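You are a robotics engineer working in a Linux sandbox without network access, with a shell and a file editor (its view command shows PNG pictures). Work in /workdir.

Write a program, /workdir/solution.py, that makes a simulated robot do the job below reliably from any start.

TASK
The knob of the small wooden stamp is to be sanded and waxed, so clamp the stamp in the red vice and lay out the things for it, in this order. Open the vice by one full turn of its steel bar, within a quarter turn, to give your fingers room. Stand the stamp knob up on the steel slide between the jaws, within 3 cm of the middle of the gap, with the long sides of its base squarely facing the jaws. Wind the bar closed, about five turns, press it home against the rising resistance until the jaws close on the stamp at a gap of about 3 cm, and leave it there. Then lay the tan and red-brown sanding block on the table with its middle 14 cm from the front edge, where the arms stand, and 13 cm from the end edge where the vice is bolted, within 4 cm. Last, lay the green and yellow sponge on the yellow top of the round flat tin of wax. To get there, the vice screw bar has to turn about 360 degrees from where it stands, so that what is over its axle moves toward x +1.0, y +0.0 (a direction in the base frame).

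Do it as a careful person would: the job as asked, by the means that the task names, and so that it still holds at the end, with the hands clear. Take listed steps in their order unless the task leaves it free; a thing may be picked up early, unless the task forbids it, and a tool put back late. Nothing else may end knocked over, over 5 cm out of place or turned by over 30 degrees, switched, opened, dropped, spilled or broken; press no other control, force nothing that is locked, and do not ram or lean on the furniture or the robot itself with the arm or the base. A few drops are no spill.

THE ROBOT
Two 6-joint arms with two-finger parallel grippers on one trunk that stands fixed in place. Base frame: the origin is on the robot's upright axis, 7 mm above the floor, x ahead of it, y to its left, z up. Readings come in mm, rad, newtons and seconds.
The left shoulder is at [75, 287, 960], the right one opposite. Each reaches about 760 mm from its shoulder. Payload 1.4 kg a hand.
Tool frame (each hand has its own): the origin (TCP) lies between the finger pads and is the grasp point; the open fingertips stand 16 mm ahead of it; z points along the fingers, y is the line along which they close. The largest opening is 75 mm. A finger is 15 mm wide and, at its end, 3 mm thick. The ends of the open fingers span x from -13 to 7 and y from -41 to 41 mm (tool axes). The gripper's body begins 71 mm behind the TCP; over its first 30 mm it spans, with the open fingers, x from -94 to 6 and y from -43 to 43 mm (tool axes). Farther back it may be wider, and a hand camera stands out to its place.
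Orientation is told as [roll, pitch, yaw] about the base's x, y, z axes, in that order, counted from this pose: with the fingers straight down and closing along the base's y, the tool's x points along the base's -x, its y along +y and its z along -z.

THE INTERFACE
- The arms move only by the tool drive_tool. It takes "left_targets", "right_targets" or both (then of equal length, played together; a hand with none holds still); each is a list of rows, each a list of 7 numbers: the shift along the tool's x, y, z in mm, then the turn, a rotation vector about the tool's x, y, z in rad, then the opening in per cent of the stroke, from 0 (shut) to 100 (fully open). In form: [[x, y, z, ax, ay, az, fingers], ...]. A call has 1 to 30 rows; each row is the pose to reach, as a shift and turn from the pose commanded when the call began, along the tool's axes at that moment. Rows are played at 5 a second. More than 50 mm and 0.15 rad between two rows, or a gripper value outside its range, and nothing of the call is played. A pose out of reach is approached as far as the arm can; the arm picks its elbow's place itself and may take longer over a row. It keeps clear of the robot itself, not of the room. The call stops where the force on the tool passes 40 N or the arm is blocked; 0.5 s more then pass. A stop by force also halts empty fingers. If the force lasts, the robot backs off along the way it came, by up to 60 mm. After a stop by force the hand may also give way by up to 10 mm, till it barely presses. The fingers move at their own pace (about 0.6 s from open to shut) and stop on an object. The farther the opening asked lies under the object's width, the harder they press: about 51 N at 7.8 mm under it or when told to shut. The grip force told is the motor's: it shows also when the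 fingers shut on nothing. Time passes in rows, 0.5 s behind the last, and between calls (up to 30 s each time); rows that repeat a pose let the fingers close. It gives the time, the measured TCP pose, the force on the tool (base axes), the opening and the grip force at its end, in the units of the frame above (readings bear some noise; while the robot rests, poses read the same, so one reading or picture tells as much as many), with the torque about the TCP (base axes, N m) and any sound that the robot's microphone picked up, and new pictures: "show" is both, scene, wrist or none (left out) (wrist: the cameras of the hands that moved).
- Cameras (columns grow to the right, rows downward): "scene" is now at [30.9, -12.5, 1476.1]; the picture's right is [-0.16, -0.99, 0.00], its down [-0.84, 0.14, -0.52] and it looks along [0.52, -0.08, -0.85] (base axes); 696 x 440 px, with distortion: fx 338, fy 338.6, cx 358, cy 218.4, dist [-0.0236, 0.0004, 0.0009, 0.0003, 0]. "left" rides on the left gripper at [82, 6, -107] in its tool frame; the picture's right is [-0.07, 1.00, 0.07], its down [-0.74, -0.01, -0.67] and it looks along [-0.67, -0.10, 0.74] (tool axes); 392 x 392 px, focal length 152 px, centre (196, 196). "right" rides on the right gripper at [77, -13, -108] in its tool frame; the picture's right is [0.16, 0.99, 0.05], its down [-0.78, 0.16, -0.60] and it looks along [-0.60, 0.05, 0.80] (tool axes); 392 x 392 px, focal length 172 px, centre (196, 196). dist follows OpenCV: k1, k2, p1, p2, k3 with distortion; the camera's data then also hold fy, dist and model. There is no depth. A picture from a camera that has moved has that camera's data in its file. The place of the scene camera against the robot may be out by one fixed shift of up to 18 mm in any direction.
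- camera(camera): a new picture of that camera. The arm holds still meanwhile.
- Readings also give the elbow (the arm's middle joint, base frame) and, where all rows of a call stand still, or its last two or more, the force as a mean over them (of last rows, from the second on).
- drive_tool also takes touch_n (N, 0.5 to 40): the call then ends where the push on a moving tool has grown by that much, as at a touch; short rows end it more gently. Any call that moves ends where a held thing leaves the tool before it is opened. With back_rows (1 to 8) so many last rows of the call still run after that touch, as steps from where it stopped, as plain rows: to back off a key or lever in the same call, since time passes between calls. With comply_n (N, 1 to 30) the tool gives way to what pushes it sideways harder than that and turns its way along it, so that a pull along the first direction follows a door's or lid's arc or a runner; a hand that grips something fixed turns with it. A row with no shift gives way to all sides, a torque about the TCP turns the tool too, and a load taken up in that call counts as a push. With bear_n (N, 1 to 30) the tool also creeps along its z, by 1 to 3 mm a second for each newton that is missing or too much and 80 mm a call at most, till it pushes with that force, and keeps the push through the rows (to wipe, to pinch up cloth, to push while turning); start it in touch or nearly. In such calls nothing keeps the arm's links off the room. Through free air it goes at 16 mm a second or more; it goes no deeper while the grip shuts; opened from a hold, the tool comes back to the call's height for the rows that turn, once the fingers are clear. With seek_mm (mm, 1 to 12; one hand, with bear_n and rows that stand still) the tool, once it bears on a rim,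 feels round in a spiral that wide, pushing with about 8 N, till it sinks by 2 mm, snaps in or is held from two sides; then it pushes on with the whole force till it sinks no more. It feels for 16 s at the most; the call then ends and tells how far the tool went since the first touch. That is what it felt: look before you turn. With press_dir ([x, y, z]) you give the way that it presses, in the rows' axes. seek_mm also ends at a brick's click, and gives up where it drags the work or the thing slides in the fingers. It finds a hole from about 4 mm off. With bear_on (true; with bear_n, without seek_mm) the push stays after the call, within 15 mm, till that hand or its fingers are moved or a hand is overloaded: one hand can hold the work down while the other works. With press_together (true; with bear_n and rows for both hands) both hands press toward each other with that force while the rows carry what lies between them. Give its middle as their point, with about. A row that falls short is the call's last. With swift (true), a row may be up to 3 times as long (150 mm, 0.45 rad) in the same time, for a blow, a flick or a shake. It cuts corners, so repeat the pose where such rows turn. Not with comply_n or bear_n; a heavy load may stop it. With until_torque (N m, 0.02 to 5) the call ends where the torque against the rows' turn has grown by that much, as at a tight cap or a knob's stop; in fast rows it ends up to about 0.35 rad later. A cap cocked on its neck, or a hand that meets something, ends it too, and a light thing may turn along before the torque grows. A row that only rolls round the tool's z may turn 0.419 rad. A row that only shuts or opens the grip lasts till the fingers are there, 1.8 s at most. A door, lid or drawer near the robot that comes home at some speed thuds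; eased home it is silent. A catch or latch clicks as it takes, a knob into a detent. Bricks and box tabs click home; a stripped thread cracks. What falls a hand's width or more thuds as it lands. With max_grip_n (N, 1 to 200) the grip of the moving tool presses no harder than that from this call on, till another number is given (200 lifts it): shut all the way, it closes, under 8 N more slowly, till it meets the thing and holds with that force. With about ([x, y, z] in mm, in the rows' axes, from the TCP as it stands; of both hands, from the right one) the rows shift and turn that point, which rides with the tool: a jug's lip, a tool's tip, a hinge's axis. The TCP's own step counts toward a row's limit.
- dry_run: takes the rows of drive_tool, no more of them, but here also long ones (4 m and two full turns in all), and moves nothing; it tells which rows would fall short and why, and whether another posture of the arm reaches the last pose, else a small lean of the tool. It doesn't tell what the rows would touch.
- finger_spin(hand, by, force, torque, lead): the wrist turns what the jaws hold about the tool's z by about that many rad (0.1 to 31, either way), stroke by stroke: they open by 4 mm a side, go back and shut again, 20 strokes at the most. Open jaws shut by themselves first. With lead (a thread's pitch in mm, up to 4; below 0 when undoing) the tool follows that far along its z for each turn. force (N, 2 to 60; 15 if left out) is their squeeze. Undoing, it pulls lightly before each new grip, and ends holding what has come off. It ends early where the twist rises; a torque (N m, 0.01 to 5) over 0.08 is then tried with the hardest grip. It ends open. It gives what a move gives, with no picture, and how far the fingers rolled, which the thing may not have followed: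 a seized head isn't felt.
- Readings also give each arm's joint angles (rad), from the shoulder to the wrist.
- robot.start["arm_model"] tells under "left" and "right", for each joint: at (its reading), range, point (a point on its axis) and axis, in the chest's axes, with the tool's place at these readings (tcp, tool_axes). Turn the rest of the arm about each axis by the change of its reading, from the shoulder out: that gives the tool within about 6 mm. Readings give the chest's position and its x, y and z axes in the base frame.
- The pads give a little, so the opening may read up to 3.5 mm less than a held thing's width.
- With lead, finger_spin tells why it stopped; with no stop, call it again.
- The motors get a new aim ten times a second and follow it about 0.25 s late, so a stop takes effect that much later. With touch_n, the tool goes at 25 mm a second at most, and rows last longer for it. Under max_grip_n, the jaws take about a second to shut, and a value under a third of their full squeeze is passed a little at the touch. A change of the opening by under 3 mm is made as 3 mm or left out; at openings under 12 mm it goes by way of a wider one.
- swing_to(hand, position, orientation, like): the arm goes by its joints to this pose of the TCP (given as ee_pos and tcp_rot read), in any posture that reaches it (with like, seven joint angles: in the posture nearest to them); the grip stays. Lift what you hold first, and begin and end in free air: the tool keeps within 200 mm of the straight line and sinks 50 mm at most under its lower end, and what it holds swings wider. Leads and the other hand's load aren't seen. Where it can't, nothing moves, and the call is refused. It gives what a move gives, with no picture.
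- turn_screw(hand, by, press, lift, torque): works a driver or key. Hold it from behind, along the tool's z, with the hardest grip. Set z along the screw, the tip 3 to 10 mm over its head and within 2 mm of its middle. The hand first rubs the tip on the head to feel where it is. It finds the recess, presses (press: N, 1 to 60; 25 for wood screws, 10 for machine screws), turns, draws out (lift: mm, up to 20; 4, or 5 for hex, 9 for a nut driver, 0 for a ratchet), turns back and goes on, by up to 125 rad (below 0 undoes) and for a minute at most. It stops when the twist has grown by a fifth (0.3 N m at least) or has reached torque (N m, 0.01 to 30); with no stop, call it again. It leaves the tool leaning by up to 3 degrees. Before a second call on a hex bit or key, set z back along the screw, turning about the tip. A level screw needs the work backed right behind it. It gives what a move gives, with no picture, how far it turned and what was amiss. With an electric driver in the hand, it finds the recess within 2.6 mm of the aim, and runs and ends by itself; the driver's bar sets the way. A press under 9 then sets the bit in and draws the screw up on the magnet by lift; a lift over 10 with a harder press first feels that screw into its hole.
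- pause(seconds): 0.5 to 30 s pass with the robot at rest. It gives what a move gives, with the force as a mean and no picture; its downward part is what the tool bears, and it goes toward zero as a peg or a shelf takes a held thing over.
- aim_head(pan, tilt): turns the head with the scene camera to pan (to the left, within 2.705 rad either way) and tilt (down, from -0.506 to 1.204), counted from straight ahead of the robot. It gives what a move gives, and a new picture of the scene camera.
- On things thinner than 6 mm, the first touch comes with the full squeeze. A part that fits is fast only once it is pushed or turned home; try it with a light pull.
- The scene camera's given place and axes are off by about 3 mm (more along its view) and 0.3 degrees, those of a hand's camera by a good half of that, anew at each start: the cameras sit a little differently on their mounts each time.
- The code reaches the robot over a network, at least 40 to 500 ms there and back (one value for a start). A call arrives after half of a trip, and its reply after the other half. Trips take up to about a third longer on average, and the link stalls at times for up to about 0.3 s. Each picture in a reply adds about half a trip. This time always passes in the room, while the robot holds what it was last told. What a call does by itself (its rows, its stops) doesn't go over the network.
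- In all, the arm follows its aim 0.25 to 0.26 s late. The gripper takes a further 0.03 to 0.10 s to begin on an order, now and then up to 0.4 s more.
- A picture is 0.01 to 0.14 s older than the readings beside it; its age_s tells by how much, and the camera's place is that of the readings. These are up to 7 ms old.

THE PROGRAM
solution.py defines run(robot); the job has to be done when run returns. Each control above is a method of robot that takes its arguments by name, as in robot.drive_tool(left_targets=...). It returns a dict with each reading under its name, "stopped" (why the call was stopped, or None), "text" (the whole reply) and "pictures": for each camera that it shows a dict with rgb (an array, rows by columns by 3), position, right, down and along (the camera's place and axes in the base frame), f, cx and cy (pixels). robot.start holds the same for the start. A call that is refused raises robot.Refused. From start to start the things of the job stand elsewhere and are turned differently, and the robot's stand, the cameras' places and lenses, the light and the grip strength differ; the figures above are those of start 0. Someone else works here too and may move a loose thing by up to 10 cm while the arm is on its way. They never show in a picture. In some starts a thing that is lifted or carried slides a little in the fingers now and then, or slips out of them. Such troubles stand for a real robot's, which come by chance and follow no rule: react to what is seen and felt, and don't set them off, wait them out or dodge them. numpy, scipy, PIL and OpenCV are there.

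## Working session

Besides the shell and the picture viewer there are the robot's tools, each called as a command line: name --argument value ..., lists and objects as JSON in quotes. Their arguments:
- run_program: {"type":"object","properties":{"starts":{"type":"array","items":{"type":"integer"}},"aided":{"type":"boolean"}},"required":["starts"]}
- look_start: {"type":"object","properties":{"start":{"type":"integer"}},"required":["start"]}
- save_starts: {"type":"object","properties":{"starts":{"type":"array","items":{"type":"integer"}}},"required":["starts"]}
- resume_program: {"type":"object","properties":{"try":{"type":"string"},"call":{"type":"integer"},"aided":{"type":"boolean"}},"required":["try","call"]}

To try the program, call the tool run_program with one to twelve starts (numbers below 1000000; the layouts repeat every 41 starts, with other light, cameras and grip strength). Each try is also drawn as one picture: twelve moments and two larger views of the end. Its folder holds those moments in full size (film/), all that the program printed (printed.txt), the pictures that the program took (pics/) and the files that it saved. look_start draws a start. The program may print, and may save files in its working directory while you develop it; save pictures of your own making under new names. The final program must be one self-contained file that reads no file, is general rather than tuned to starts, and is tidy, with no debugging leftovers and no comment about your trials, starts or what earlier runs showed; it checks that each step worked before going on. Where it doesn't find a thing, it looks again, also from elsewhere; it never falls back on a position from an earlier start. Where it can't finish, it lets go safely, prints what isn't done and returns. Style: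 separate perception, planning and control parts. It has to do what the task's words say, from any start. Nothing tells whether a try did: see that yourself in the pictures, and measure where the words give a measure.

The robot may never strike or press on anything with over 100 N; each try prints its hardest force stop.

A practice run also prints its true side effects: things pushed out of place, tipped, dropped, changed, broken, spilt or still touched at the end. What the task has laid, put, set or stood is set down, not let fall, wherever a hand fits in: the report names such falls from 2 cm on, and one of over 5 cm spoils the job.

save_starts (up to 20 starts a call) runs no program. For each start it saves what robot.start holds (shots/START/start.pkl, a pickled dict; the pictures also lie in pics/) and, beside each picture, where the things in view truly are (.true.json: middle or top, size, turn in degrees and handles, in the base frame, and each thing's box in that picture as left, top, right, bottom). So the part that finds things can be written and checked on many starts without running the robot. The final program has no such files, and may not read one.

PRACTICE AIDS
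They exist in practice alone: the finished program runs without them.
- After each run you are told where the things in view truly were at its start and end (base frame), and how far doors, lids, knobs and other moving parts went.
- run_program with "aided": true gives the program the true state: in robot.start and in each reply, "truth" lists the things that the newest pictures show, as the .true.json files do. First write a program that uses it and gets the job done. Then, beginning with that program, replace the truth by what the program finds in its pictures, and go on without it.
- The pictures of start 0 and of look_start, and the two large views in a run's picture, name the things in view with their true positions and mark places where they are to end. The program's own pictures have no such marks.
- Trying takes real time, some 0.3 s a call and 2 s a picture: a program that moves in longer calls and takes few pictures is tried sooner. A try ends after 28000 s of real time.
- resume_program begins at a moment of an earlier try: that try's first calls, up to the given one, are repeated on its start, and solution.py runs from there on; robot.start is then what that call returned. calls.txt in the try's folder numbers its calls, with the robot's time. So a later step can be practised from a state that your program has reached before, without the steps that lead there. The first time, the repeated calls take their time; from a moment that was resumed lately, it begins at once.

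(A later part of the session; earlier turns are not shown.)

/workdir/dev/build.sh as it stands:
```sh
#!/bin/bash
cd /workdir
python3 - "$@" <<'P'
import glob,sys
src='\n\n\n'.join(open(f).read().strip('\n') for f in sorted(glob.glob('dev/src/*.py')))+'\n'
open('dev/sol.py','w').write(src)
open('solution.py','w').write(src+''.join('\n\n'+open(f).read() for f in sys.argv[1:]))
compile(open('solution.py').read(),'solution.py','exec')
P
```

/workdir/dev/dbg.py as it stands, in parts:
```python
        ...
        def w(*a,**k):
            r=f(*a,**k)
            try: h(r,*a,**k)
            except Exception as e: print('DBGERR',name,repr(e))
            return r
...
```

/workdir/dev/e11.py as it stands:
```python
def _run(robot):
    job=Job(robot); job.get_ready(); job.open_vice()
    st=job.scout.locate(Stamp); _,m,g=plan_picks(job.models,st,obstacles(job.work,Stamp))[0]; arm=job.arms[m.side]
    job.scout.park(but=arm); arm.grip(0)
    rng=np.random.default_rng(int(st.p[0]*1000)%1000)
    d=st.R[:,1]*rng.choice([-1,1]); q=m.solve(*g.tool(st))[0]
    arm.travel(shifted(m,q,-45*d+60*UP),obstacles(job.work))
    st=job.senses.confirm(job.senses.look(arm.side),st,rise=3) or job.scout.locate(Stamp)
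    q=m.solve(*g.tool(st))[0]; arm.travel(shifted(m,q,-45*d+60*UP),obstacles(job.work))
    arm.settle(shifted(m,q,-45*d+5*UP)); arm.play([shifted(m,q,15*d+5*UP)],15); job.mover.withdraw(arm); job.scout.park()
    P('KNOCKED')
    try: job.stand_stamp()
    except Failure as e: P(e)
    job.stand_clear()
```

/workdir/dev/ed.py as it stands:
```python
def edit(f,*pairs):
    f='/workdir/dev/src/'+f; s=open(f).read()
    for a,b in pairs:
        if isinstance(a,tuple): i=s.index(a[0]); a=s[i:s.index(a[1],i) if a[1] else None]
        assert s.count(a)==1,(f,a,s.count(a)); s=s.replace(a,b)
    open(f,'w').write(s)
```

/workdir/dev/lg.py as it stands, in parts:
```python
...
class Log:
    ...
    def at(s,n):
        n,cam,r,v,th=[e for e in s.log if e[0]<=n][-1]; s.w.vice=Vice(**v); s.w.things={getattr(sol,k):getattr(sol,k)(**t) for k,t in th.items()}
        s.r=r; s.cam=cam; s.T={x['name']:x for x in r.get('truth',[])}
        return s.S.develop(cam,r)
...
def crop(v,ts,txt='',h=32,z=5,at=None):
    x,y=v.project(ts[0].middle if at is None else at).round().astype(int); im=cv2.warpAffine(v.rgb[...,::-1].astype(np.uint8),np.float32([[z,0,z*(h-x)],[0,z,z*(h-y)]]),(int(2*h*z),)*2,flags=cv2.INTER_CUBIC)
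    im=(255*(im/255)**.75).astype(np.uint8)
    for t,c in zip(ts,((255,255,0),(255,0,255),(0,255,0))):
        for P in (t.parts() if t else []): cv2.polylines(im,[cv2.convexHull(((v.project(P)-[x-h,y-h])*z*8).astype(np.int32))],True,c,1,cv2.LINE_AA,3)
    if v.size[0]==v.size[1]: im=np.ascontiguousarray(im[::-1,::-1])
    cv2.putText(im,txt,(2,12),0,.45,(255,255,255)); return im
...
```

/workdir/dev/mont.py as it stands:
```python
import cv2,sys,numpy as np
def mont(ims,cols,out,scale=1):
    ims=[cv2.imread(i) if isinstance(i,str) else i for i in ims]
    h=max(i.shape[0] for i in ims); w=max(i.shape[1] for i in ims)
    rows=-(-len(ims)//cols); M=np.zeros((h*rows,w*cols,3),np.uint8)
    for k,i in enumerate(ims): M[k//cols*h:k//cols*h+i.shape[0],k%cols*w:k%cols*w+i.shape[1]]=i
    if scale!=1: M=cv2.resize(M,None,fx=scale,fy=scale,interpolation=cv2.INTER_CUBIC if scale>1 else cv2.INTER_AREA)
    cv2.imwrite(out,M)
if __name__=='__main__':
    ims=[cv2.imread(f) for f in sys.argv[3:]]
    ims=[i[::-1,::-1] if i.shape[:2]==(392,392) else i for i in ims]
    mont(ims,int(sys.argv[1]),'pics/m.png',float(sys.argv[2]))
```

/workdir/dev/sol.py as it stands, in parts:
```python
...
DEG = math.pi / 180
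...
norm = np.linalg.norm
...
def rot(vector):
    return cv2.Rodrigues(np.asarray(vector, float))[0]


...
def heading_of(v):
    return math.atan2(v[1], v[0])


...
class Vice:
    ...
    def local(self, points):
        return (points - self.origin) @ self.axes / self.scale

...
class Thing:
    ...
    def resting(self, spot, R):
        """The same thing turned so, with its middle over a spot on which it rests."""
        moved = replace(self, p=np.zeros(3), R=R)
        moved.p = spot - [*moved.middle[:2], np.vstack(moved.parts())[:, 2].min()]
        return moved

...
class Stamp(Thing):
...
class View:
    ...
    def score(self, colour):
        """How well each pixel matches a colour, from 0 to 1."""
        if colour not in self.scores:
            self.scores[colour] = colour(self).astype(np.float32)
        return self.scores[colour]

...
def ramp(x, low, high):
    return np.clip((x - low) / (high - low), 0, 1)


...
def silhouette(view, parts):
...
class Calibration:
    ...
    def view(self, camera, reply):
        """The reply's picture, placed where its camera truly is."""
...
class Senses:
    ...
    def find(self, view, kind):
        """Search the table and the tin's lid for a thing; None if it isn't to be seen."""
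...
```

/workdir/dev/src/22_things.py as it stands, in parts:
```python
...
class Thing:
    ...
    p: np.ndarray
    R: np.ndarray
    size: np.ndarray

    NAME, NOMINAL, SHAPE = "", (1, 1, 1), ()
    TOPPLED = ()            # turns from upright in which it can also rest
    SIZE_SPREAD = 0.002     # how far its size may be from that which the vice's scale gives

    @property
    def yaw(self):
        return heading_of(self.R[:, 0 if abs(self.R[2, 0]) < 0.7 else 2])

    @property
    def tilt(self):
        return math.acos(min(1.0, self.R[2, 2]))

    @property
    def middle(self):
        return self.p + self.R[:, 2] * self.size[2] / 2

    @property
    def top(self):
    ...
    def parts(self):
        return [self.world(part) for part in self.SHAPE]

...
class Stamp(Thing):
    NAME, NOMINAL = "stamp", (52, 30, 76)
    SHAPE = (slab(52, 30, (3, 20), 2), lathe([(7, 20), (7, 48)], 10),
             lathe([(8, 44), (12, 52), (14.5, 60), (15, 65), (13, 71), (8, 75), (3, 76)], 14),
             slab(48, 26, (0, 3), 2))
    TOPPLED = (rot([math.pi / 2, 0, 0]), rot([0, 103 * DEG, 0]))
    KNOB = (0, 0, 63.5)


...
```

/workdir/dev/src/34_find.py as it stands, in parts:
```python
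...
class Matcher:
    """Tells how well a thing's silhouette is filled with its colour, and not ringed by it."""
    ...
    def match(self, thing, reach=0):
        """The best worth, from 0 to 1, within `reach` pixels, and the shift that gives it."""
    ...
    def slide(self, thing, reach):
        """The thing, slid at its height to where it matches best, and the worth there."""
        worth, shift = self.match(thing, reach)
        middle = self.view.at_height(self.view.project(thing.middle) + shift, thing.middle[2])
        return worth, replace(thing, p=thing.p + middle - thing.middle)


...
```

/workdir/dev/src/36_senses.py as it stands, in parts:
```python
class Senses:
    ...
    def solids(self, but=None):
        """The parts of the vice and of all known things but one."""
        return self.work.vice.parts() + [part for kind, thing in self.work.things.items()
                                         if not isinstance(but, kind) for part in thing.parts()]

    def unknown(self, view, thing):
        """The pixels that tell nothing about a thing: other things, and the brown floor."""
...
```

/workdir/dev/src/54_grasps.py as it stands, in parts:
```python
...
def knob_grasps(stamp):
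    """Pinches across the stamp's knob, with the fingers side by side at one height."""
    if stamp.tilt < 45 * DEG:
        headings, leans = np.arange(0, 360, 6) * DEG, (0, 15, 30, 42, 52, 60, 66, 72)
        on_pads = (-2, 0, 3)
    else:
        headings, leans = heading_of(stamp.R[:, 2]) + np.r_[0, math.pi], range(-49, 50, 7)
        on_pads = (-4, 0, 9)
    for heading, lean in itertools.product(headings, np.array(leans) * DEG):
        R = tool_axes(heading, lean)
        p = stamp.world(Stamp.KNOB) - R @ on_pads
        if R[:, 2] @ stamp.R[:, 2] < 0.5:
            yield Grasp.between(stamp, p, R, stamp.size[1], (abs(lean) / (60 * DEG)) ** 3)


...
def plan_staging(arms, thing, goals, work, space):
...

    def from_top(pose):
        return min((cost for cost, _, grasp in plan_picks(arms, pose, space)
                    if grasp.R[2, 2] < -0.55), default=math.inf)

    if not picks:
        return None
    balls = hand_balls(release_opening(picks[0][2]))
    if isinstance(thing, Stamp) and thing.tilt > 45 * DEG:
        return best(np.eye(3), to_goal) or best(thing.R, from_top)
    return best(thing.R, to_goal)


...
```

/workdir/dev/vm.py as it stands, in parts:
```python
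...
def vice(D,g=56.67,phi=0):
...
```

```bash
cd /workdir && cat dev/src/34_find.py dev/src/36_senses.py dev/src/71_scout.py dev/lg.py dev/t27.py
```

```text
# ======================================================================================
# Perception: the table and the loose things on it
# ======================================================================================

def tinted(view, low, high, chroma=0.36):
    """Pixels that stand out from the table's colour, with a hue in this range."""
    return (ramp(view.chroma, chroma / 2, chroma) * ramp(view.hue, low - 10, low)
            * ramp(-view.hue, -high - 10, -high))


def wood(view):
    return tinted(view, 38, 66)


def sandpaper(view):
    return tinted(view, 5, 30) * ramp(-view.chroma, -1.05, -0.8)


def cork_or_paper(view):
    return np.minimum(wood(view) + sandpaper(view), 1)


def green(view):
    return tinted(view, 112, 148)


def green_or_foam(view):
    return tinted(view, 66, 148)


def wax_lid(view):
    return tinted(view, 54, 104, 0.24) * ramp(view.light, -0.7, -0.3)


def bare_table(view):
    return ramp(-view.chroma, -0.36, -0.24) * ramp(view.light, -0.9, -0.5)


# The colour by which each kind of thing is told, and how many of its first parts bear it.
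MARKINGS = {Stamp: (wood, 3), Block: (cork_or_paper, 1), Sponge: (green_or_foam, 1),
            Tin: (wax_lid, 1)}


def table_grid(vice, us, vs):
    return vice.world(np.stack(np.broadcast_arrays(us[:, None], vs, 0), -1))


def table_colour(view, vice, solids):
    """The table's colour in a view, and at how many places it was seen."""
    points = table_grid(vice, np.arange(-330, 100, 12), np.arange(10, 450, 12))
    seen = view.sees(points, solids)
    colours = sample(view.smooth, view.project(points))[seen]
    return (np.median(colours, 0) + 1 if seen.any() else np.ones(3)), seen.sum()


def find_table_corner(view, vice):
    """Where the table's front edge (u) and end edge (v) lie in the vice's frame."""
    def edge(points, places):
        seen = view.sees(points, vice.parts())
        px = view.project(points)
        top = sample(view.score(bare_table), px) * np.exp(sample(np.float32(view.light), px))
        both = seen[4:] & seen[:-4]
        rise = ((top[4:] - top[:-4]) * both).sum(1) / (both.sum(1) + 4)
        return places[2 + np.argmax(rise)] if rise.max() > 0.25 else None

    us, vs = np.arange(-520, -200, 2.0), np.arange(-60, 40, 2.0)
    front = edge(table_grid(vice, us, np.arange(15, 450, 8)), us)
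    if front is None:
        return None
    end = edge(table_grid(vice, np.arange(front + 15, -100, 6), vs).swapaxes(0, 1), vs)
    return None if end is None else np.array([front, end])


class Matcher:
    """Tells how well a thing's silhouette is filled with its colour, and not ringed by it."""

    RING = 3

    def __init__(self, view, unknown):
        self.view, self.known = view, (1 - unknown).astype(np.float32)

    def match(self, thing, reach=0):
        """The best worth, from 0 to 1, within `reach` pixels, and the shift that gives it."""
        tint, coloured = MARKINGS[type(thing)]
        mask = silhouette(self.view, thing.parts()[:coloured])
        x, y, w, h = cv2.boundingRect(mask)
        if w == 0:
            return 0.0, np.zeros(2)
        inside = np.pad(mask[y:y + h, x:x + w], self.RING)
        pad = self.RING + reach
        crop = np.float32([[1, 0, pad - x], [0, 1, pad - y]])
        colour, known = [cv2.warpAffine(image, crop, (w + 2 * pad, h + 2 * pad))
                         for image in (self.view.score(tint) * self.known, self.known)]

        def share(area):
            hit, seen = [cv2.matchTemplate(image, np.float32(area), cv2.TM_CCORR)
                         for image in (colour, known)]
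            return hit / (0.85 * seen + 0.15 * area.sum())

        worth = share(inside) - share(grown(inside, self.RING) - inside)
        _, best, _, place = cv2.minMaxLoc(worth)
        return best, np.array(place, float) - reach

    def slide(self, thing, reach):
        """The thing, slid at its height to where it matches best, and the worth there."""
        worth, shift = self.match(thing, reach)
        middle = self.view.at_height(self.view.project(thing.middle) + shift, thing.middle[2])
        return worth, replace(thing, p=thing.p + middle - thing.middle)


def fit_thing(view, thing, blockers, shift, turn, size=0.0, frame=None, reaches=(5, 3, 2, 2)):
    """Refine a thing's pose and size, each as far as its spread allows.

    Shift and turn are told in `frame`, a point and axes, or else at the thing's middle.
    """
    pivot, axes = frame or (thing.middle, np.eye(3))

    def changed(x):
        R = rot(axes @ x[3:6])
        return replace(thing, p=pivot + R @ (thing.p - pivot) + axes @ x[:3], R=R @ thing.R,
                       size=thing.size * (1 + x[6:]))

    colour, coloured = MARKINGS[type(thing)]
    fit = fit_shape(view, lambda x: changed(x).parts(), coloured, colour, np.zeros(9),
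                    np.r_[shift, turn, size, size, size] + 1e-4, reaches, blockers, bleed=0.4)
    return changed(fit.x), fit


def search(view, thing, floor, zone, blockers, unknown):
    """Search a zone of a picture for a thing that rests at some height, on any of its faces.

    Returns it as found, or None.
    """
    kind, matcher = type(thing), Matcher(view, unknown)
    telltale = sandpaper if kind is Block else MARKINGS[kind][0]
    mark = view.score(telltale) * matcher.known * zone
    blobs = cv2.GaussianBlur(mark, (0, 0), 5) - 0.8 * cv2.GaussianBlur(mark, (0, 0), 25)
    peaks = np.argwhere((blobs == cv2.dilate(blobs, np.ones((21, 21)))) & (blobs > 0.12))
    spots = [np.r_[view.at_height(peak[::-1], floor + thing.size[2] / 2)[:2], floor]
             for peak in sorted(peaks, key=lambda peak: -blobs[tuple(peak)])[:10]]
    best, best_worth = None, 0.55
    for doubt, posture in [(0, np.eye(3))] + [(0.08, turn) for turn in kind.TOPPLED]:
        turns = [rot(UP * yaw) @ posture for yaw in np.arange(0, 360 if doubt else 180, 15) * DEG]
        guesses = [max((matcher.slide(thing.resting(spot, R), 16) for R in turns),
                       key=lambda guess: guess[0]) for spot in spots]
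        for _, guess in sorted(guesses, key=lambda guess: -guess[0])[:2]:
            found, fit = fit_thing(view, guess, blockers, (10, 10, 0), (0, 0, 0.3),
                                   kind.SIZE_SPREAD)
            worth = (matcher.match(found)[0] + fit.quality) / 2 - doubt
            if worth > best_worth and fit.matched > 15:
                best, best_worth = found, worth
    return best


def find_clutter(view, work, known):
    """Boxes over all else that lies near the work: low over small things, high over large."""
    cell = 12.0
    us = np.arange(work.corner[0] + 2 * cell, 330, cell)
    vs = np.arange(work.corner[1] + 2 * cell, 720, cell)
    points = table_grid(work.vice, us, vs)
    rest, dark = 1 - grown(silhouette(view, known), 5), view.light < -0.7
    strange = cv2.morphologyEx(rest * (view.chroma > np.where(dark, 0.18, 0.3)), cv2.MORPH_OPEN,
                               np.ones((4, 4), np.uint8))
    strange |= grown(strange, 9) * dark * rest
    taken = view.sees(points) & (sample(strange, view.project(points)) > 0)
    _, labels, stats, _ = cv2.connectedComponentsWithStats(np.uint8(taken))
    boxes = []
    for u, row in zip(us, labels):
        for first, last in np.flatnonzero(np.diff(np.r_[0, row > 0, 0])).reshape(-1, 2):
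            large = stats[row[first], cv2.CC_STAT_AREA] * cell ** 2 > 25000
            boxes.append([(u - cell / 2, u + cell / 2),
                          (vs[first] - cell / 2, vs[last - 1] + cell / 2),
                          (0, 150 if large else 40)])
    return boxes
class Senses:
    """Takes pictures, and enters what they show in the workplace's record."""

    def __init__(self, link, arms, work):
        self.link, self.work = link, work
        self.calibration = Calibration(arms)
        self.eye = np.array(link.reply["pictures"]["scene"]["position"])
        self.neutral = {}

    def look(self, camera):
        return self.develop(camera, self.link.call("camera", camera=camera))

    def look_toward(self, point):
        d = point - self.eye
        tilt = min(1.2, math.atan2(-d[2], norm(d[:2])))
        return self.develop("scene", self.link.call("aim_head", pan=heading_of(d), tilt=tilt))

    def develop(self, camera, reply):
        view = self.calibration.view(camera, reply)
        if self.work.vice:
            colour, count = table_colour(view, self.work.vice, self.solids())
            if count > 250 or camera not in self.neutral:
                self.neutral[camera] = colour
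            view.balance(self.neutral[camera])
        return view

    def solids(self, but=None):
        """The parts of the vice and of all known things but one."""
        return self.work.vice.parts() + [part for kind, thing in self.work.things.items()
                                         if not isinstance(but, kind) for part in thing.parts()]

    def unknown(self, view, thing):
        """The pixels that tell nothing about a thing: other things, and the brown floor."""
        u, v = self.work.corner
        points = self.work.vice.local(view.at_height(
            np.moveaxis(np.indices(view.size[::-1])[::-1], 0, -1), self.work.vice.table_z))
        floor = ((points[..., 0] < u) | (points[..., 1] < v + 3)) & (view.light < -0.3)
        mask = silhouette(view, view.blockers + self.solids(thing)) | floor
        return mask * (view.score(green) < 0.5) if isinstance(thing, Sponge) else mask

    def calibrate(self, camera, view):
        """Take the vice in the newest picture as a measure of the camera's place."""
        sighting = sight_vice(view, self.work.vice, rough=camera != "scene")
        if sighting:
            self.calibration.add(camera, self.link.reply, sighting, self.work.vice)
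        return sighting

    def find(self, view, kind):
        """Search the table and the tin's lid for a thing; None if it isn't to be seen."""
        vice, (u, v), tin = self.work.vice, self.work.corner, self.work.things.get(Tin)
        thing = kind(np.zeros(3), np.eye(3), np.array(kind.NOMINAL) * vice.scale)
        zone = silhouette(view, [vice.world(box((u, 230), (v, 620), (0, 30)))])
        thing = search(view, thing, vice.table_z, zone, self.solids(thing),
                       self.unknown(view, thing))
        if thing and tin and kind is not Tin:
            raised = view.at_height(view.project(thing.top), thing.top[2] + tin.size[2])
            if apart(raised, tin.p) < tin.size[0] / 2:
                thing.p = thing.p + raised - thing.top
        return thing

    def survey(self, view, kinds):
        """Enter such things as a view shows. Returns the kinds that it does show."""
        seen = []
        for kind in kinds:
            thing = self.find(view, kind)
            if thing:
                self.work.things[kind] = thing
                seen.append(kind)
        return seen

    def confirm(self, view, thing, rise=0.0, tilt=0.0, least=0.5):
        """Refit a thing about where it is expected; None if the match is worth under `least`.

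        `rise` and `tilt` tell how far it may be from its height and from its stance.
        """
        matcher = Matcher(view, self.unknown(view, thing))
        best, best_worth = None, least
        for guess in (thing, matcher.slide(thing, 10)[1]):
            found, fit = fit_thing(view, guess, self.solids(thing), (6, 6, rise), (tilt, tilt, 0.2),
                                   thing.SIZE_SPREAD / 2, reaches=(6, 4, 3, 2))
            worth = (matcher.match(found)[0] + fit.quality) / 2
            if worth > best_worth and fit.matched > 15:
                best, best_worth = found, worth
        return best

    def gone(self, view, thing, covers):
        """Does a view show bare table in a thing's place, as far as nothing covers it?"""
        hidden = silhouette(view, view.blockers + covers) | 1 - silhouette(view, thing.parts()[:1])
        bare = view.chroma[grown(hidden, 3) == 0] < 0.25
        return bare.sum() > 0.6 * len(bare) + 15

    def see_held(self, view, thing, tool):
        """Refit a thing between the fingers, where it can mainly slide and swing."""
        p, R = tool
        spin = 0.15 if isinstance(thing, Stamp) else 0.04
        best, best_worth = None, 0.4
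        for swing in (0, -0.35, 0.35):
            turn = rot(R[:, 1] * swing)
            guess = replace(thing, p=p + turn @ (thing.p - p), R=turn @ thing.R)
            found, fit = fit_thing(view, guess, self.solids(thing), (5, 0.7, 5), (0.05, 0.25, spin),
                                   frame=tool, reaches=(12, 8, 5, 3, 2))
            worth = fit.quality - 0.6 * abs(swing)
            if worth > best_worth and fit.matched > 15:
                best, best_worth = found, worth
        return best
# ======================================================================================
# Control: moving the cameras about
# ======================================================================================

class Scout:
    """Turns the head and moves the hands to get the views that the senses need."""

    def __init__(self, arms, senses, work):
        self.arms, self.senses, self.work = arms, senses, work
        self.heading = senses.link.reply["head pan, tilt"][0]      # toward the work
        self.loose = [Tin, Sponge, Block, Stamp]

    def park(self, but=None):
        for arm in self.arms.values():
            rest = rest_posture(arm.model, self.heading)
            if arm is not but and np.abs(arm.aim - rest).max() > 0.3:
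                arm.travel(rest, obstacles(self.work))
                arm.resync(arm.aim)

    def clear_view(self):
        for arm in self.arms.values():
            arm.resync(arm.q)
            lift = max(10, 1000 - arm.pose[0][2]) * UP
            arm.play([shifted(arm.model, arm.aim, lift), rest_posture(arm.model, self.heading)])
            arm.grip(0)

    def overview(self):
        self.park()
        return self.senses.look_toward(self.work.vice.world([-130, 150, 0]))

    def hand_view(self, arm, q):
        self.park(but=arm)
        arm.travel(q, obstacles(self.work))
        return self.senses.look(arm.side)

    def table_views(self):
        """Views of the table, one after the other, from ever other places."""
        yield self.overview()
        yield self.senses.look_toward(self.work.spot(250, 400))
        for arm in self.arms.values():
            for q in plan_table_views(arm.model, self.work, obstacles(self.work)):
                yield self.hand_view(arm, q)

    def gap_views(self, models):
        """Views in between the jaws: from these arms' hands, and last from the head."""
        for model, q in plan_gap_views(models, self.work.vice, obstacles(self.work)):
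            arm = self.arms[model.side]
            arm.grip(0)
            yield self.hand_view(arm, q)
        yield self.overview()

    def locate(self, kind):
        """Find a thing afresh, and enter all other loose things that are seen meanwhile."""
        for view in self.table_views():
            self.work.things.pop(kind, None)
            if kind in self.senses.survey(view, self.loose):
                return self.work.things[kind]
        raise Failure(f"the {kind.NAME} isn't to be seen")

    def locate_vice(self):
        for pan in (0, -0.5, 0.5, -1.0, 1.0):
            ahead = self.senses.eye + 450 * level(self.heading + pan) - 650 * UP
            self.work.vice = find_vice(self.senses.look_toward(ahead))
            if self.work.vice:
                self.heading = heading_of(self.work.vice.world([-130, 150, 0]))
                self.senses.calibrate("scene", self.overview())
                return
        raise Failure("the vice isn't to be seen")

    def locate_table(self):
        """Find the table's corner, and all that lies on the table."""
        work, senses = self.work, self.senses
        for target in ([-130, 150, 0], [-300, 50, 0], [-300, 300, 0]):
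            view = senses.look_toward(work.vice.world(target))
            work.corner = find_table_corner(view, work.vice)
            if work.corner is not None:
                senses.survey(view, self.loose)
                work.clutter = find_clutter(view, work, senses.solids())
                return
        raise Failure("the table's edges aren't to be seen")

    def calibrate_arms(self):
        """Look at the vice with both hands. Returns the arms whose cameras made it out."""
        vice, senses = self.work.vice, self.senses
        pictures, gaps, calibrated = [], [], []
        for side, arm in self.arms.items():
            sightings = []
            for q in plan_vice_views(arm.model, vice, obstacles(self.work), 9):
                sighting = senses.calibrate(side, self.hand_view(arm, q))
                if sighting:
                    sightings.append(sighting)
                    pictures.append((side, senses.link.reply))
                if len(sightings) == 5:
                    break
            gaps += [sighting.gap for sighting in sightings]
            if len(sightings) > 1:
                calibrated.append(arm)
        if not calibrated:
            raise Failure("the hands' cameras don't make out the vice")
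        vice.gap = float(np.median(gaps))
        vice.bar, _ = find_bar([senses.develop(*picture) for picture in pictures], vice)
        return calibrated
from t13 import *
import sol,pickle,sys,glob
from mont import mont
from t21 import L,draw,Q
class Log:
    def __init__(s,d):
        s.D=D=pickle.load(open(glob.glob(f'runs/{d}/log.pkl')[0],'rb')); s.log=D['log']; s.w=Workplace(None,D['corner'],{},D['clutter'])
        s.S=Senses(L(s.log[0][2]),{k:Kinematics(k) for k in('left','right')},s.w); c=s.S.calibration; c.x=D['x']
        for k,a in c.arms.items(): a.offset,a.shift=c.errors(k)[:6],c.errors(k)[6:9]
        for e in s.log[2:14]: s.at(e[0])
    def at(s,n):
        n,cam,r,v,th=[e for e in s.log if e[0]<=n][-1]; s.w.vice=Vice(**v); s.w.things={getattr(sol,k):getattr(sol,k)(**t) for k,t in th.items()}
        s.r=r; s.cam=cam; s.T={x['name']:x for x in r.get('truth',[])}
        return s.S.develop(cam,r)
    def tool(s): A=s.S.calibration.arms[s.cam]; return A.pose(A.angles(s.r))
def crop(v,ts,txt='',h=32,z=5,at=None):
    x,y=v.project(ts[0].middle if at is None else at).round().astype(int); im=cv2.warpAffine(v.rgb[...,::-1].astype(np.uint8),np.float32([[z,0,z*(h-x)],[0,z,z*(h-y)]]),(int(2*h*z),)*2,flags=cv2.INTER_CUBIC)
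    im=(255*(im/255)**.75).astype(np.uint8)
    for t,c in zip(ts,((255,255,0),(255,0,255),(0,255,0))):
        for P in (t.parts() if t else []): cv2.polylines(im,[cv2.convexHull(((v.project(P)-[x-h,y-h])*z*8).astype(np.int32))],True,c,1,cv2.LINE_AA,3)
    if v.size[0]==v.size[1]: im=np.ascontiguousarray(im[::-1,::-1])
    cv2.putText(im,txt,(2,12),0,.45,(255,255,255)); return im
if __name__=='__main__':
    ims=[]
    for a in sys.argv[2:]:
        if '_' in a: g=Log(a); print([(e[0],e[1][0]) for e in g.log if e[0]>40]) if len(sys.argv)==3 else 0
        else: v=g.at(int(a)); ims.append(draw(v,[],a)); 
    if ims: mont([i[24:416,152:544] if i.shape[1]>400 else i for i in ims],min(len(ims),4),'pics/m.png',float(sys.argv[1]))
from lg import *
ims=[]
for d,ns in [(a.split(':')[0],a.split(':')[1].split(',')) for a in sys.argv[1:]]:
    g=Log(d)
    for n in ns:
        v=g.at(int(n)); T=g.T.get('grade stamp'); print(d,n,T and (T['yaw'],T['tilt']),'vice %.1f'%(g.w.vice.yaw/DEG))
        p,R=g.tool(); near=norm(p-T['centre'])<60 if T else True
        ims.append(crop(v,[],d+' '+n,h=60 if near else 45,z=3 if near else 4,at=p-25*UP if near else np.array(T['centre'])))
mont(ims,min(len(ims),3),'pics/m.png',1)
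```

```bash
cd /workdir && cat > dev/t35.py <<'E'
from lg import *
g=Log('024_start130'); ims=[]
for n in (114,117,120,121,123,127):
    v=g.at(n); c=np.array([578-13,-77-2,853.]); th=g.S.find(v,Stamp)
    t=Stamp(c,np.eye(3),np.array(Stamp.NOMINAL))
    im=crop(v,[th],str(n),h=30,z=5,at=c); ims.append(im)
mont(ims,3,'pics/m.png',1)
E
python3 dev/t35.py
```

```text
(no output)
```

View /workdir/pics/m.png

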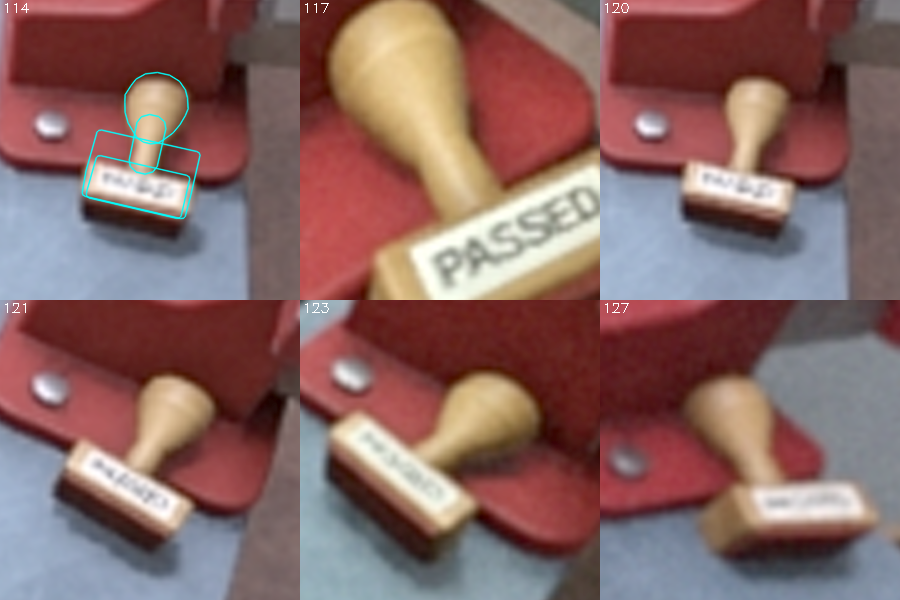

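```bash
cd /workdir && cat > /tmp/e.py <<'E'
import sys; sys.path.insert(0,'/workdir/dev')
from ed import edit
edit('36_senses.py',
('''        return mask * (view.score(green) < 0.5) if isinstance(thing, Sponge) else mask
''','''        if isinstance(thing, Sponge):
            mask[view.score(green) > 0.5] = 0
        if isinstance(thing, Stamp):
            pale = (view.score(wood) > 0.5) & (view.light > -0.4)
            mask[pale & (silhouette(view, self.work.vice.parts()) > 0)] = 0
        return mask
'''),
('''(6, 6, rise), (tilt, tilt, 0.2),
                                   thing.SIZE_SPREAD / 2, reaches=(6, 4, 3, 2))''','''(6, 6, rise), (tilt, tilt, 0.2),
                                   thing.SIZE_SPREAD / 2, reaches=(6, 4, 3, 2))'''),
('''        best, best_worth = None, least
''','''        best, best_worth, tilt = None, least, 0.1 if thing.lying else tilt
'''))
edit('22_things.py',('''    @property
    def middle(self):''','''    @property
    def lying(self):
        return abs(self.R[2, 2]) < 0.7

    @property
    def middle(self):'''),
('TOPPLED = (rot([math.pi / 2, 0, 0]), rot([0, 103 * DEG, 0]))','TOPPLED = (rot([math.pi / 2, 0, 0]), rot([0, 103 * DEG, 0]), rot([72 * DEG, 0, 0]))'))
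edit('54_grasps.py',('''    if stamp.tilt < 45 * DEG:
        headings, leans = np.arange(0, 360, 6) * DEG, (0, 15, 30, 42, 52, 60, 66, 72)
        on_pads = (-2, 0, 3)
    else:
        headings, leans = heading_of(stamp.R[:, 2]) + np.r_[0, math.pi], range(-49, 50, 7)
        on_pads = (-4, 0, 9)
''','''    if stamp.lying:
        headings, leans = heading_of(stamp.R[:, 2]) + np.r_[0, math.pi], range(-49, 50, 7)
        on_pads = (-4, 0, 9)
    else:
        headings, leans = np.arange(0, 360, 6) * DEG, (0, 15, 30, 42, 52, 60, 66, 72)
        on_pads = (-2, 0, 3)
'''),('isinstance(thing, Stamp) and thing.tilt > 45 * DEG','isinstance(thing, Stamp) and thing.lying'))
E
python3 /tmp/e.py && dev/build.sh && python3 dev/t35.py; cat dev/t16.py
```

```text
from t13 import *
import pickle,sys
from mont import mont
np.set_printoptions(suppress=True,precision=0,linewidth=200)
def crop(v,t,txt,h=32,z=3):
    x,y=v.project(t.middle).round().astype(int); im=cv2.warpAffine(v.rgb[...,::-1].astype(np.uint8),np.float32([[z,0,z*(h-x)],[0,z,z*(h-y)]]),(int(2*h*z),)*2,flags=cv2.INTER_CUBIC)
    im=(255*(im/255)**.75).astype(np.uint8)
    for P in t.parts(): cv2.polylines(im,[cv2.convexHull(((v.project(P)-[x-h,y-h])*z*8).astype(np.int32))],True,(255,255,0),1,cv2.LINE_AA,3)
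    cv2.putText(im,txt,(2,12),0,.45,(255,255,255)); return im
if __name__=='__main__':
 ims=[]
 for s in list(range(44)):
    r=pickle.load(open(f'shots/{s}/start.pkl','rb')); vice,th=world(s)
    dz=truth(s)['vice screw bar']['centre'][2]-truth(s%41)['vice screw bar']['centre'][2]
    cal=Calibration({k:Kinematics(k) for k in('left','right')}); v=cal.view('scene',r); v.p[2]-=dz; vice.gap=56.7
    g=sight_vice(v,vice)
    if g: piv=vice.world([0,0,60]); v.p=piv-v.R@unit(g.place)*norm(piv-v.p)
    v.balance(table_colour(v,vice)[0]); c=find_table_corner(v,vice); o=[]
    zone=silhouette(v,[vice.world(box((-375,200),(-8,620),(0,30)))]); bl=vice.parts(); t0=time.time()
    floor=(1-silhouette(v,[vice.world(box((-375,400),(-5,900),(0,1)))]))*(v.light<-.3)
    for K in (Tin,Sponge,Block,Stamp):
        unk=silhouette(v,v.blockers+bl)|floor
        f=search(v,K(np.zeros(3),np.eye(3),np.array(K.NOMINAL)*vice.scale),vice.table_z,zone,bl,unk)
        t=th.get(K); vis=0
        if t: m=silhouette(v,t.parts()); vis=1-silhouette(v,v.blockers)[m>0].mean() if m.any() else 0
        if f: bl=bl+f.parts()
        if f and t:
            e=norm((f.middle-t.middle)[:2]); a=wrap(f.yaw-t.yaw,np.pi)/DEG*(K!=Tin)
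            if e>6 or abs(a)>6 or f.worth<.78: o.append('%s v%.1f w%.2f e%.0f a%.0f'%(K.NAME[:2],vis,f.worth,e,a)+(' %s'%(f.size-t.size) if K==Block else '')+(' TILT' if f.tilt>.1 else ''))
            if e>7 or abs(a)>6 or f.tilt>.1: ims.append(crop(v,f,'%d %s'%(s,K.NAME)))
        elif f or vis>.5: o.append('%s v%.1f %s'%(K.NAME[:2],vis,'FALSE %.2f'%f.worth if f else 'MISS')); ims.append(crop(v,f or t,'%d %s'%(s,o[-1])))
    if o: print(s,' | '.join(o))
 print(time.time()-t0); mont(ims,9,'pics/m.png')
```

View /workdir/pics/m.png

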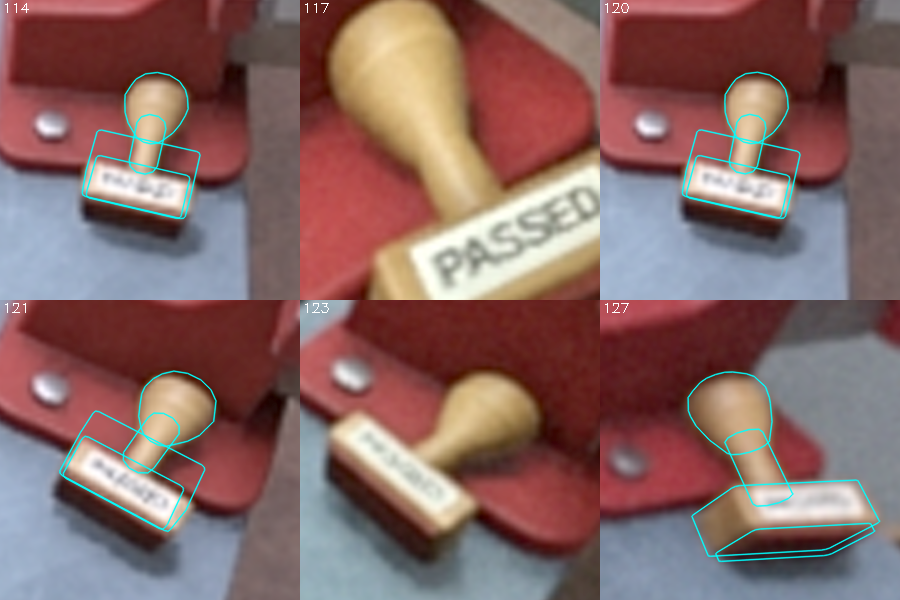

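```bash
cd /workdir && grep -n "def sees" -A22 dev/src/30_vision.py; grep -n "self.f\b\|self.f =\|self.f," dev/src/30_vision.py | head
```

```text
64:    def sees(self, points, blockers=()):
65-        """Which of a grid of points lie in the picture and behind nothing."""
66-        cover = silhouette(self, [*self.blockers, *blockers])
67-        return self.frames(points) & (sample(cover, self.project(points)) == 0)
68-
69-
70-def ramp(x, low, high):
71-    return np.clip((x - low) / (high - low), 0, 1)
72-
73-
74-def sample(image, pixels):
75-    px = np.asarray(pixels, np.float32)
76-    return cv2.remap(image, px[..., 0], px[..., 1], cv2.INTER_LINEAR,
77-                     borderMode=cv2.BORDER_REPLICATE)
78-
79-
80-def first_hit(origin, rays, parts):
81-    """For each ray, the index of the convex part that it meets first, or -1."""
82-    nearest, which = np.full(len(rays), np.inf), np.full(len(rays), -1)
83-    for i, part in enumerate(parts):
84-        planes = np.unique(np.round(ConvexHull(part).equations, 7), axis=0)
85-        slope, height = rays @ planes[:, :3].T, planes[:, :3] @ origin + planes[:, 3]
86-        t = -height / np.where(np.abs(slope) < 1e-12, 1e-12, slope)
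13:        self.f = np.array([picture["f"], picture.get("fy", picture["f"])], float)
39:        return self.distort(c[..., :2] / np.maximum(c[..., 2:], 5.0)) * self.f + self.centre
42:        target = (np.asarray(pixels, float) - self.centre) / self.f
```

```bash
cd /workdir && cat > /tmp/e.py <<'E'
import sys; sys.path.insert(0,'/workdir/dev')
from ed import edit
edit('34_find.py',
(('def search(','    kind, matcher ='),'''def buried(thing, solids):
    """How deep a thing's corners would lie within other solids."""
    corners = np.vstack(thing.parts())
    return max(0.0, *(-(corners @ planes[:, :3].T + planes[:, 3]).max(1).min()
                      for planes in (ConvexHull(solid).equations for solid in solids)))


def search(view, thing, vice, zone, blockers, unknown):
    """Search a zone of a picture for a thing that rests on the table, on any of its faces.

    Returns it as found, or None.
    """
    floor = vice.table_z
'''),
('''        guesses = [max((matcher.slide(thing.resting(spot, R), 16) for R in turns),''','''        guesses = [max((matcher.slide(thing.resting(spot, R), 38) for R in turns),'''),
('''            worth = (matcher.match(found)[0] + fit.quality) / 2 - doubt
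''','''            worth = (matcher.match(found)[0] + fit.quality) / 2 - doubt
            worth -= 0.2 * ramp(buried(found, vice.parts()), 4, 9)
'''),
('''        """The thing, slid at its height to where it matches best, and the worth there."""
        worth, shift = self.match(thing, reach)
''','''        """The thing, slid by up to `reach` mm to where it matches best, and the worth there."""
        pixels = reach * self.view.f[0] / norm(thing.middle - self.view.p)
        worth, shift = self.match(thing, int(min(pixels, 60)))
'''))
edit('36_senses.py',('''search(view, thing, vice.table_z, zone, self.solids(thing),
                       self.unknown(view, thing))''','''search(view, thing, vice, zone, self.solids(thing), self.unknown(view, thing))'''),
('matcher.slide(thing, 10)','matcher.slide(thing, 13)'))
E
python3 /tmp/e.py && dev/build.sh && sed -i 's/    t=Stamp.*/    print(n,th and (g.w.vice.local(th.p),th.tilt\/DEG,buried(th,g.w.vice.parts())))/' dev/t35.py && python3 dev/t35.py; grep -n "def parts" -A28 dev/src/20_shapes.py
```

```text
114 (array([-85.8,  46.4,  -0. ]), 1.0526028440638427e-05, np.float64(3.163543424823729))
117 None
120 (array([-85.7,  46.4,  -0. ]), 1.0386604689550578e-05, np.float64(3.1635474335248546))
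121 (array([-85.1,  46.3,  -0. ]), 1.8879790668529747e-05, np.float64(3.163521267950159))
123 None
127 (array([-121.8,   53.3,   13.3]), 72.0000140973141, 0.0)
85:    def parts(self):
86-        """The red castings, then the steel: two jaw plates, slide, hub and bar."""
87-        g = -self.gap
88-        foot = [[su * (66 + x), middle + sv * y, w] for su in (-1, 1)
89-                for sv, middle in ((-1, 11.3), (1, 103.2))
90-                for x, y in ring(18.4, 12)[:4] for w in (0, 12.2)]
91-        local = [
92-            foot,
93-            prism(37.8, [(11, 12.2), (116.8, 12.2), (115.6, 66.4), (52.3, 76.4), (11, 76.4)]),
94-            prism(37.8, [(11, 76.4), (52.3, 76.4), (36.2, 124.6), (11, 124.6)]),
95-            box((-70.5, 70.5), (8.6, 25.6), (97.3, 123.6)),
96-            box((-70.5, 70.5), (g - 8.6, g - 25.6), (97.3, 123.6)),
97-            prism(35.4, [(g - 8.1, 29.8), (g - 55.5, 29.8), (g - 55.8, 65.4),
98-                         (g - 32.8, 124.3), (g - 8.1, 124.3)]),
99-            box((-70.5, 70.5), (0, 8.6), (101.3, 123.3)),
100-            box((-70.5, 70.5), (g, g - 8.6), (101.3, 123.3)),
101-            box((-21.5, 21.5), (11, g - 8.1), (27.8, 59.2)),
102-            lathe([(14.2, g - 55.5), (14.2, g - 86)], 12)[:, [0, 2, 1]] + [0, 0, self.AXLE],
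103-        ]
104-        arm = self.spoke(self.bar) * self.BAR_HALF * self.scale
105-        return [self.world(part) for part in local] + [rod(self.hub - arm, self.hub + arm, 4.5)]
```

```bash
cd /workdir && cat > /tmp/e.py <<'E'
import sys; sys.path.insert(0,'/workdir/dev')
from ed import edit
edit('34_find.py',
(('def buried(','def search('),'''def buried(thing, solids):
    """How deep the core of a thing's first part would lie within other solids."""
    part = thing.parts()[0]
    core = 0.65 * part + 0.35 * part.mean(0)
    return -min((core @ planes[:, :3].T + planes[:, 3]).max(1).min()
                for planes in (ConvexHull(solid).equations for solid in solids))


'''),('vice.parts()), 4, 9)','vice.parts()), 0, 5)'))
E
python3 /tmp/e.py && dev/build.sh && cat > /tmp/x.py <<'E'
import sys; sys.path.insert(0,'/workdir/dev')
from lg import *
g=Log('024_start130'); ff=sol.fit_thing
def f(view,t,*a,**k):
    r=ff(view,t,*a,**k); m=Matcher(view,g.S.unknown(view,t))
    print('   ',g.w.vice.local(r[0].middle),'t%.0f q%.2f m%d w%.2f>%.2f'%(t.tilt/DEG,r[1].quality,r[1].matched,m.match(t)[0],m.match(r[0])[0])); return r
sol.fit_thing=f
for n in (114,117,123):
    v=g.at(n); th=g.S.find(v,Stamp); print(n,th and (g.w.vice.local(th.p),th.tilt/DEG))
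E
python3 /tmp/x.py
```

```text
    [-85.8  46.4  38. ] t0 q0.75 m30 w0.71>0.72
    [-78.8 488.5  38. ] t0 q0.31 m12 w0.40>0.38
    [-64.5  43.6  15. ] t90 q0.48 m13 w0.65>0.72
    [-72.3 481.9  15. ] t90 q0.29 m12 w0.52>0.29
    [-61.2  45.8  21.3] t103 q0.45 m5 w0.65>0.56
    [-72.  485.4  21.3] t103 q0.32 m12 w0.52>0.38
    [-81.4  46.   25.1] t72 q0.98 m42 w0.65>0.59
    [-83.  469.3  25.1] t72 q0.38 m15 w0.56>0.56
114 (array([-117.1,   51.4,   13.3]), 72.0000069658107)
    [-52.3  34.   38. ] t0 q0.10 m5 w0.29>0.45
    [-86.7  60.4  38. ] t0 q0.08 m9 w0.33>0.46
    [-31.4  54.2  15. ] t90 q0.79 m11 w0.36>0.42
    [-96.4  69.1  15. ] t90 q0.08 m10 w0.17>0.17
    [-75.5  77.3  21.3] t103 q0.14 m14 w0.50>0.11
    [-92.   62.2  21.3] t103 q0.15 m17 w0.37>0.40
    [-63.8  45.6  25.1] t72 q0.27 m12 w0.70>0.46
    [-91.6  30.8  25.1] t72 q0.13 m15 w0.23>0.20
117 None
    [-45.6  44.2  38. ] t0 q0.23 m9 w0.68>0.53
    [-70.2  40.7  38. ] t0 q0.34 m16 w0.52>0.54
    [-26.2 437.3  15. ] t90 q0.43 m13 w0.65>0.51
    [-44.1  16.1  15. ] t90 q0.19 m5 w0.65>0.44
    [-72.4  17.1  21.3] t103 q0.20 m12 w0.64>0.58
    [-23.6 436.1  21.3] t103 q0.34 m12 w0.51>0.39
    [-45.6 420.4  25.1] t72 q0.52 m14 w0.73>0.58
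    [-59.1  51.7  25.1] t72 q0.33 m9 w0.64>0.67
123 None
```

```bash
cd /workdir && dev/build.sh dev/dbg.py dev/e11.py
```

```text
(no output)
```

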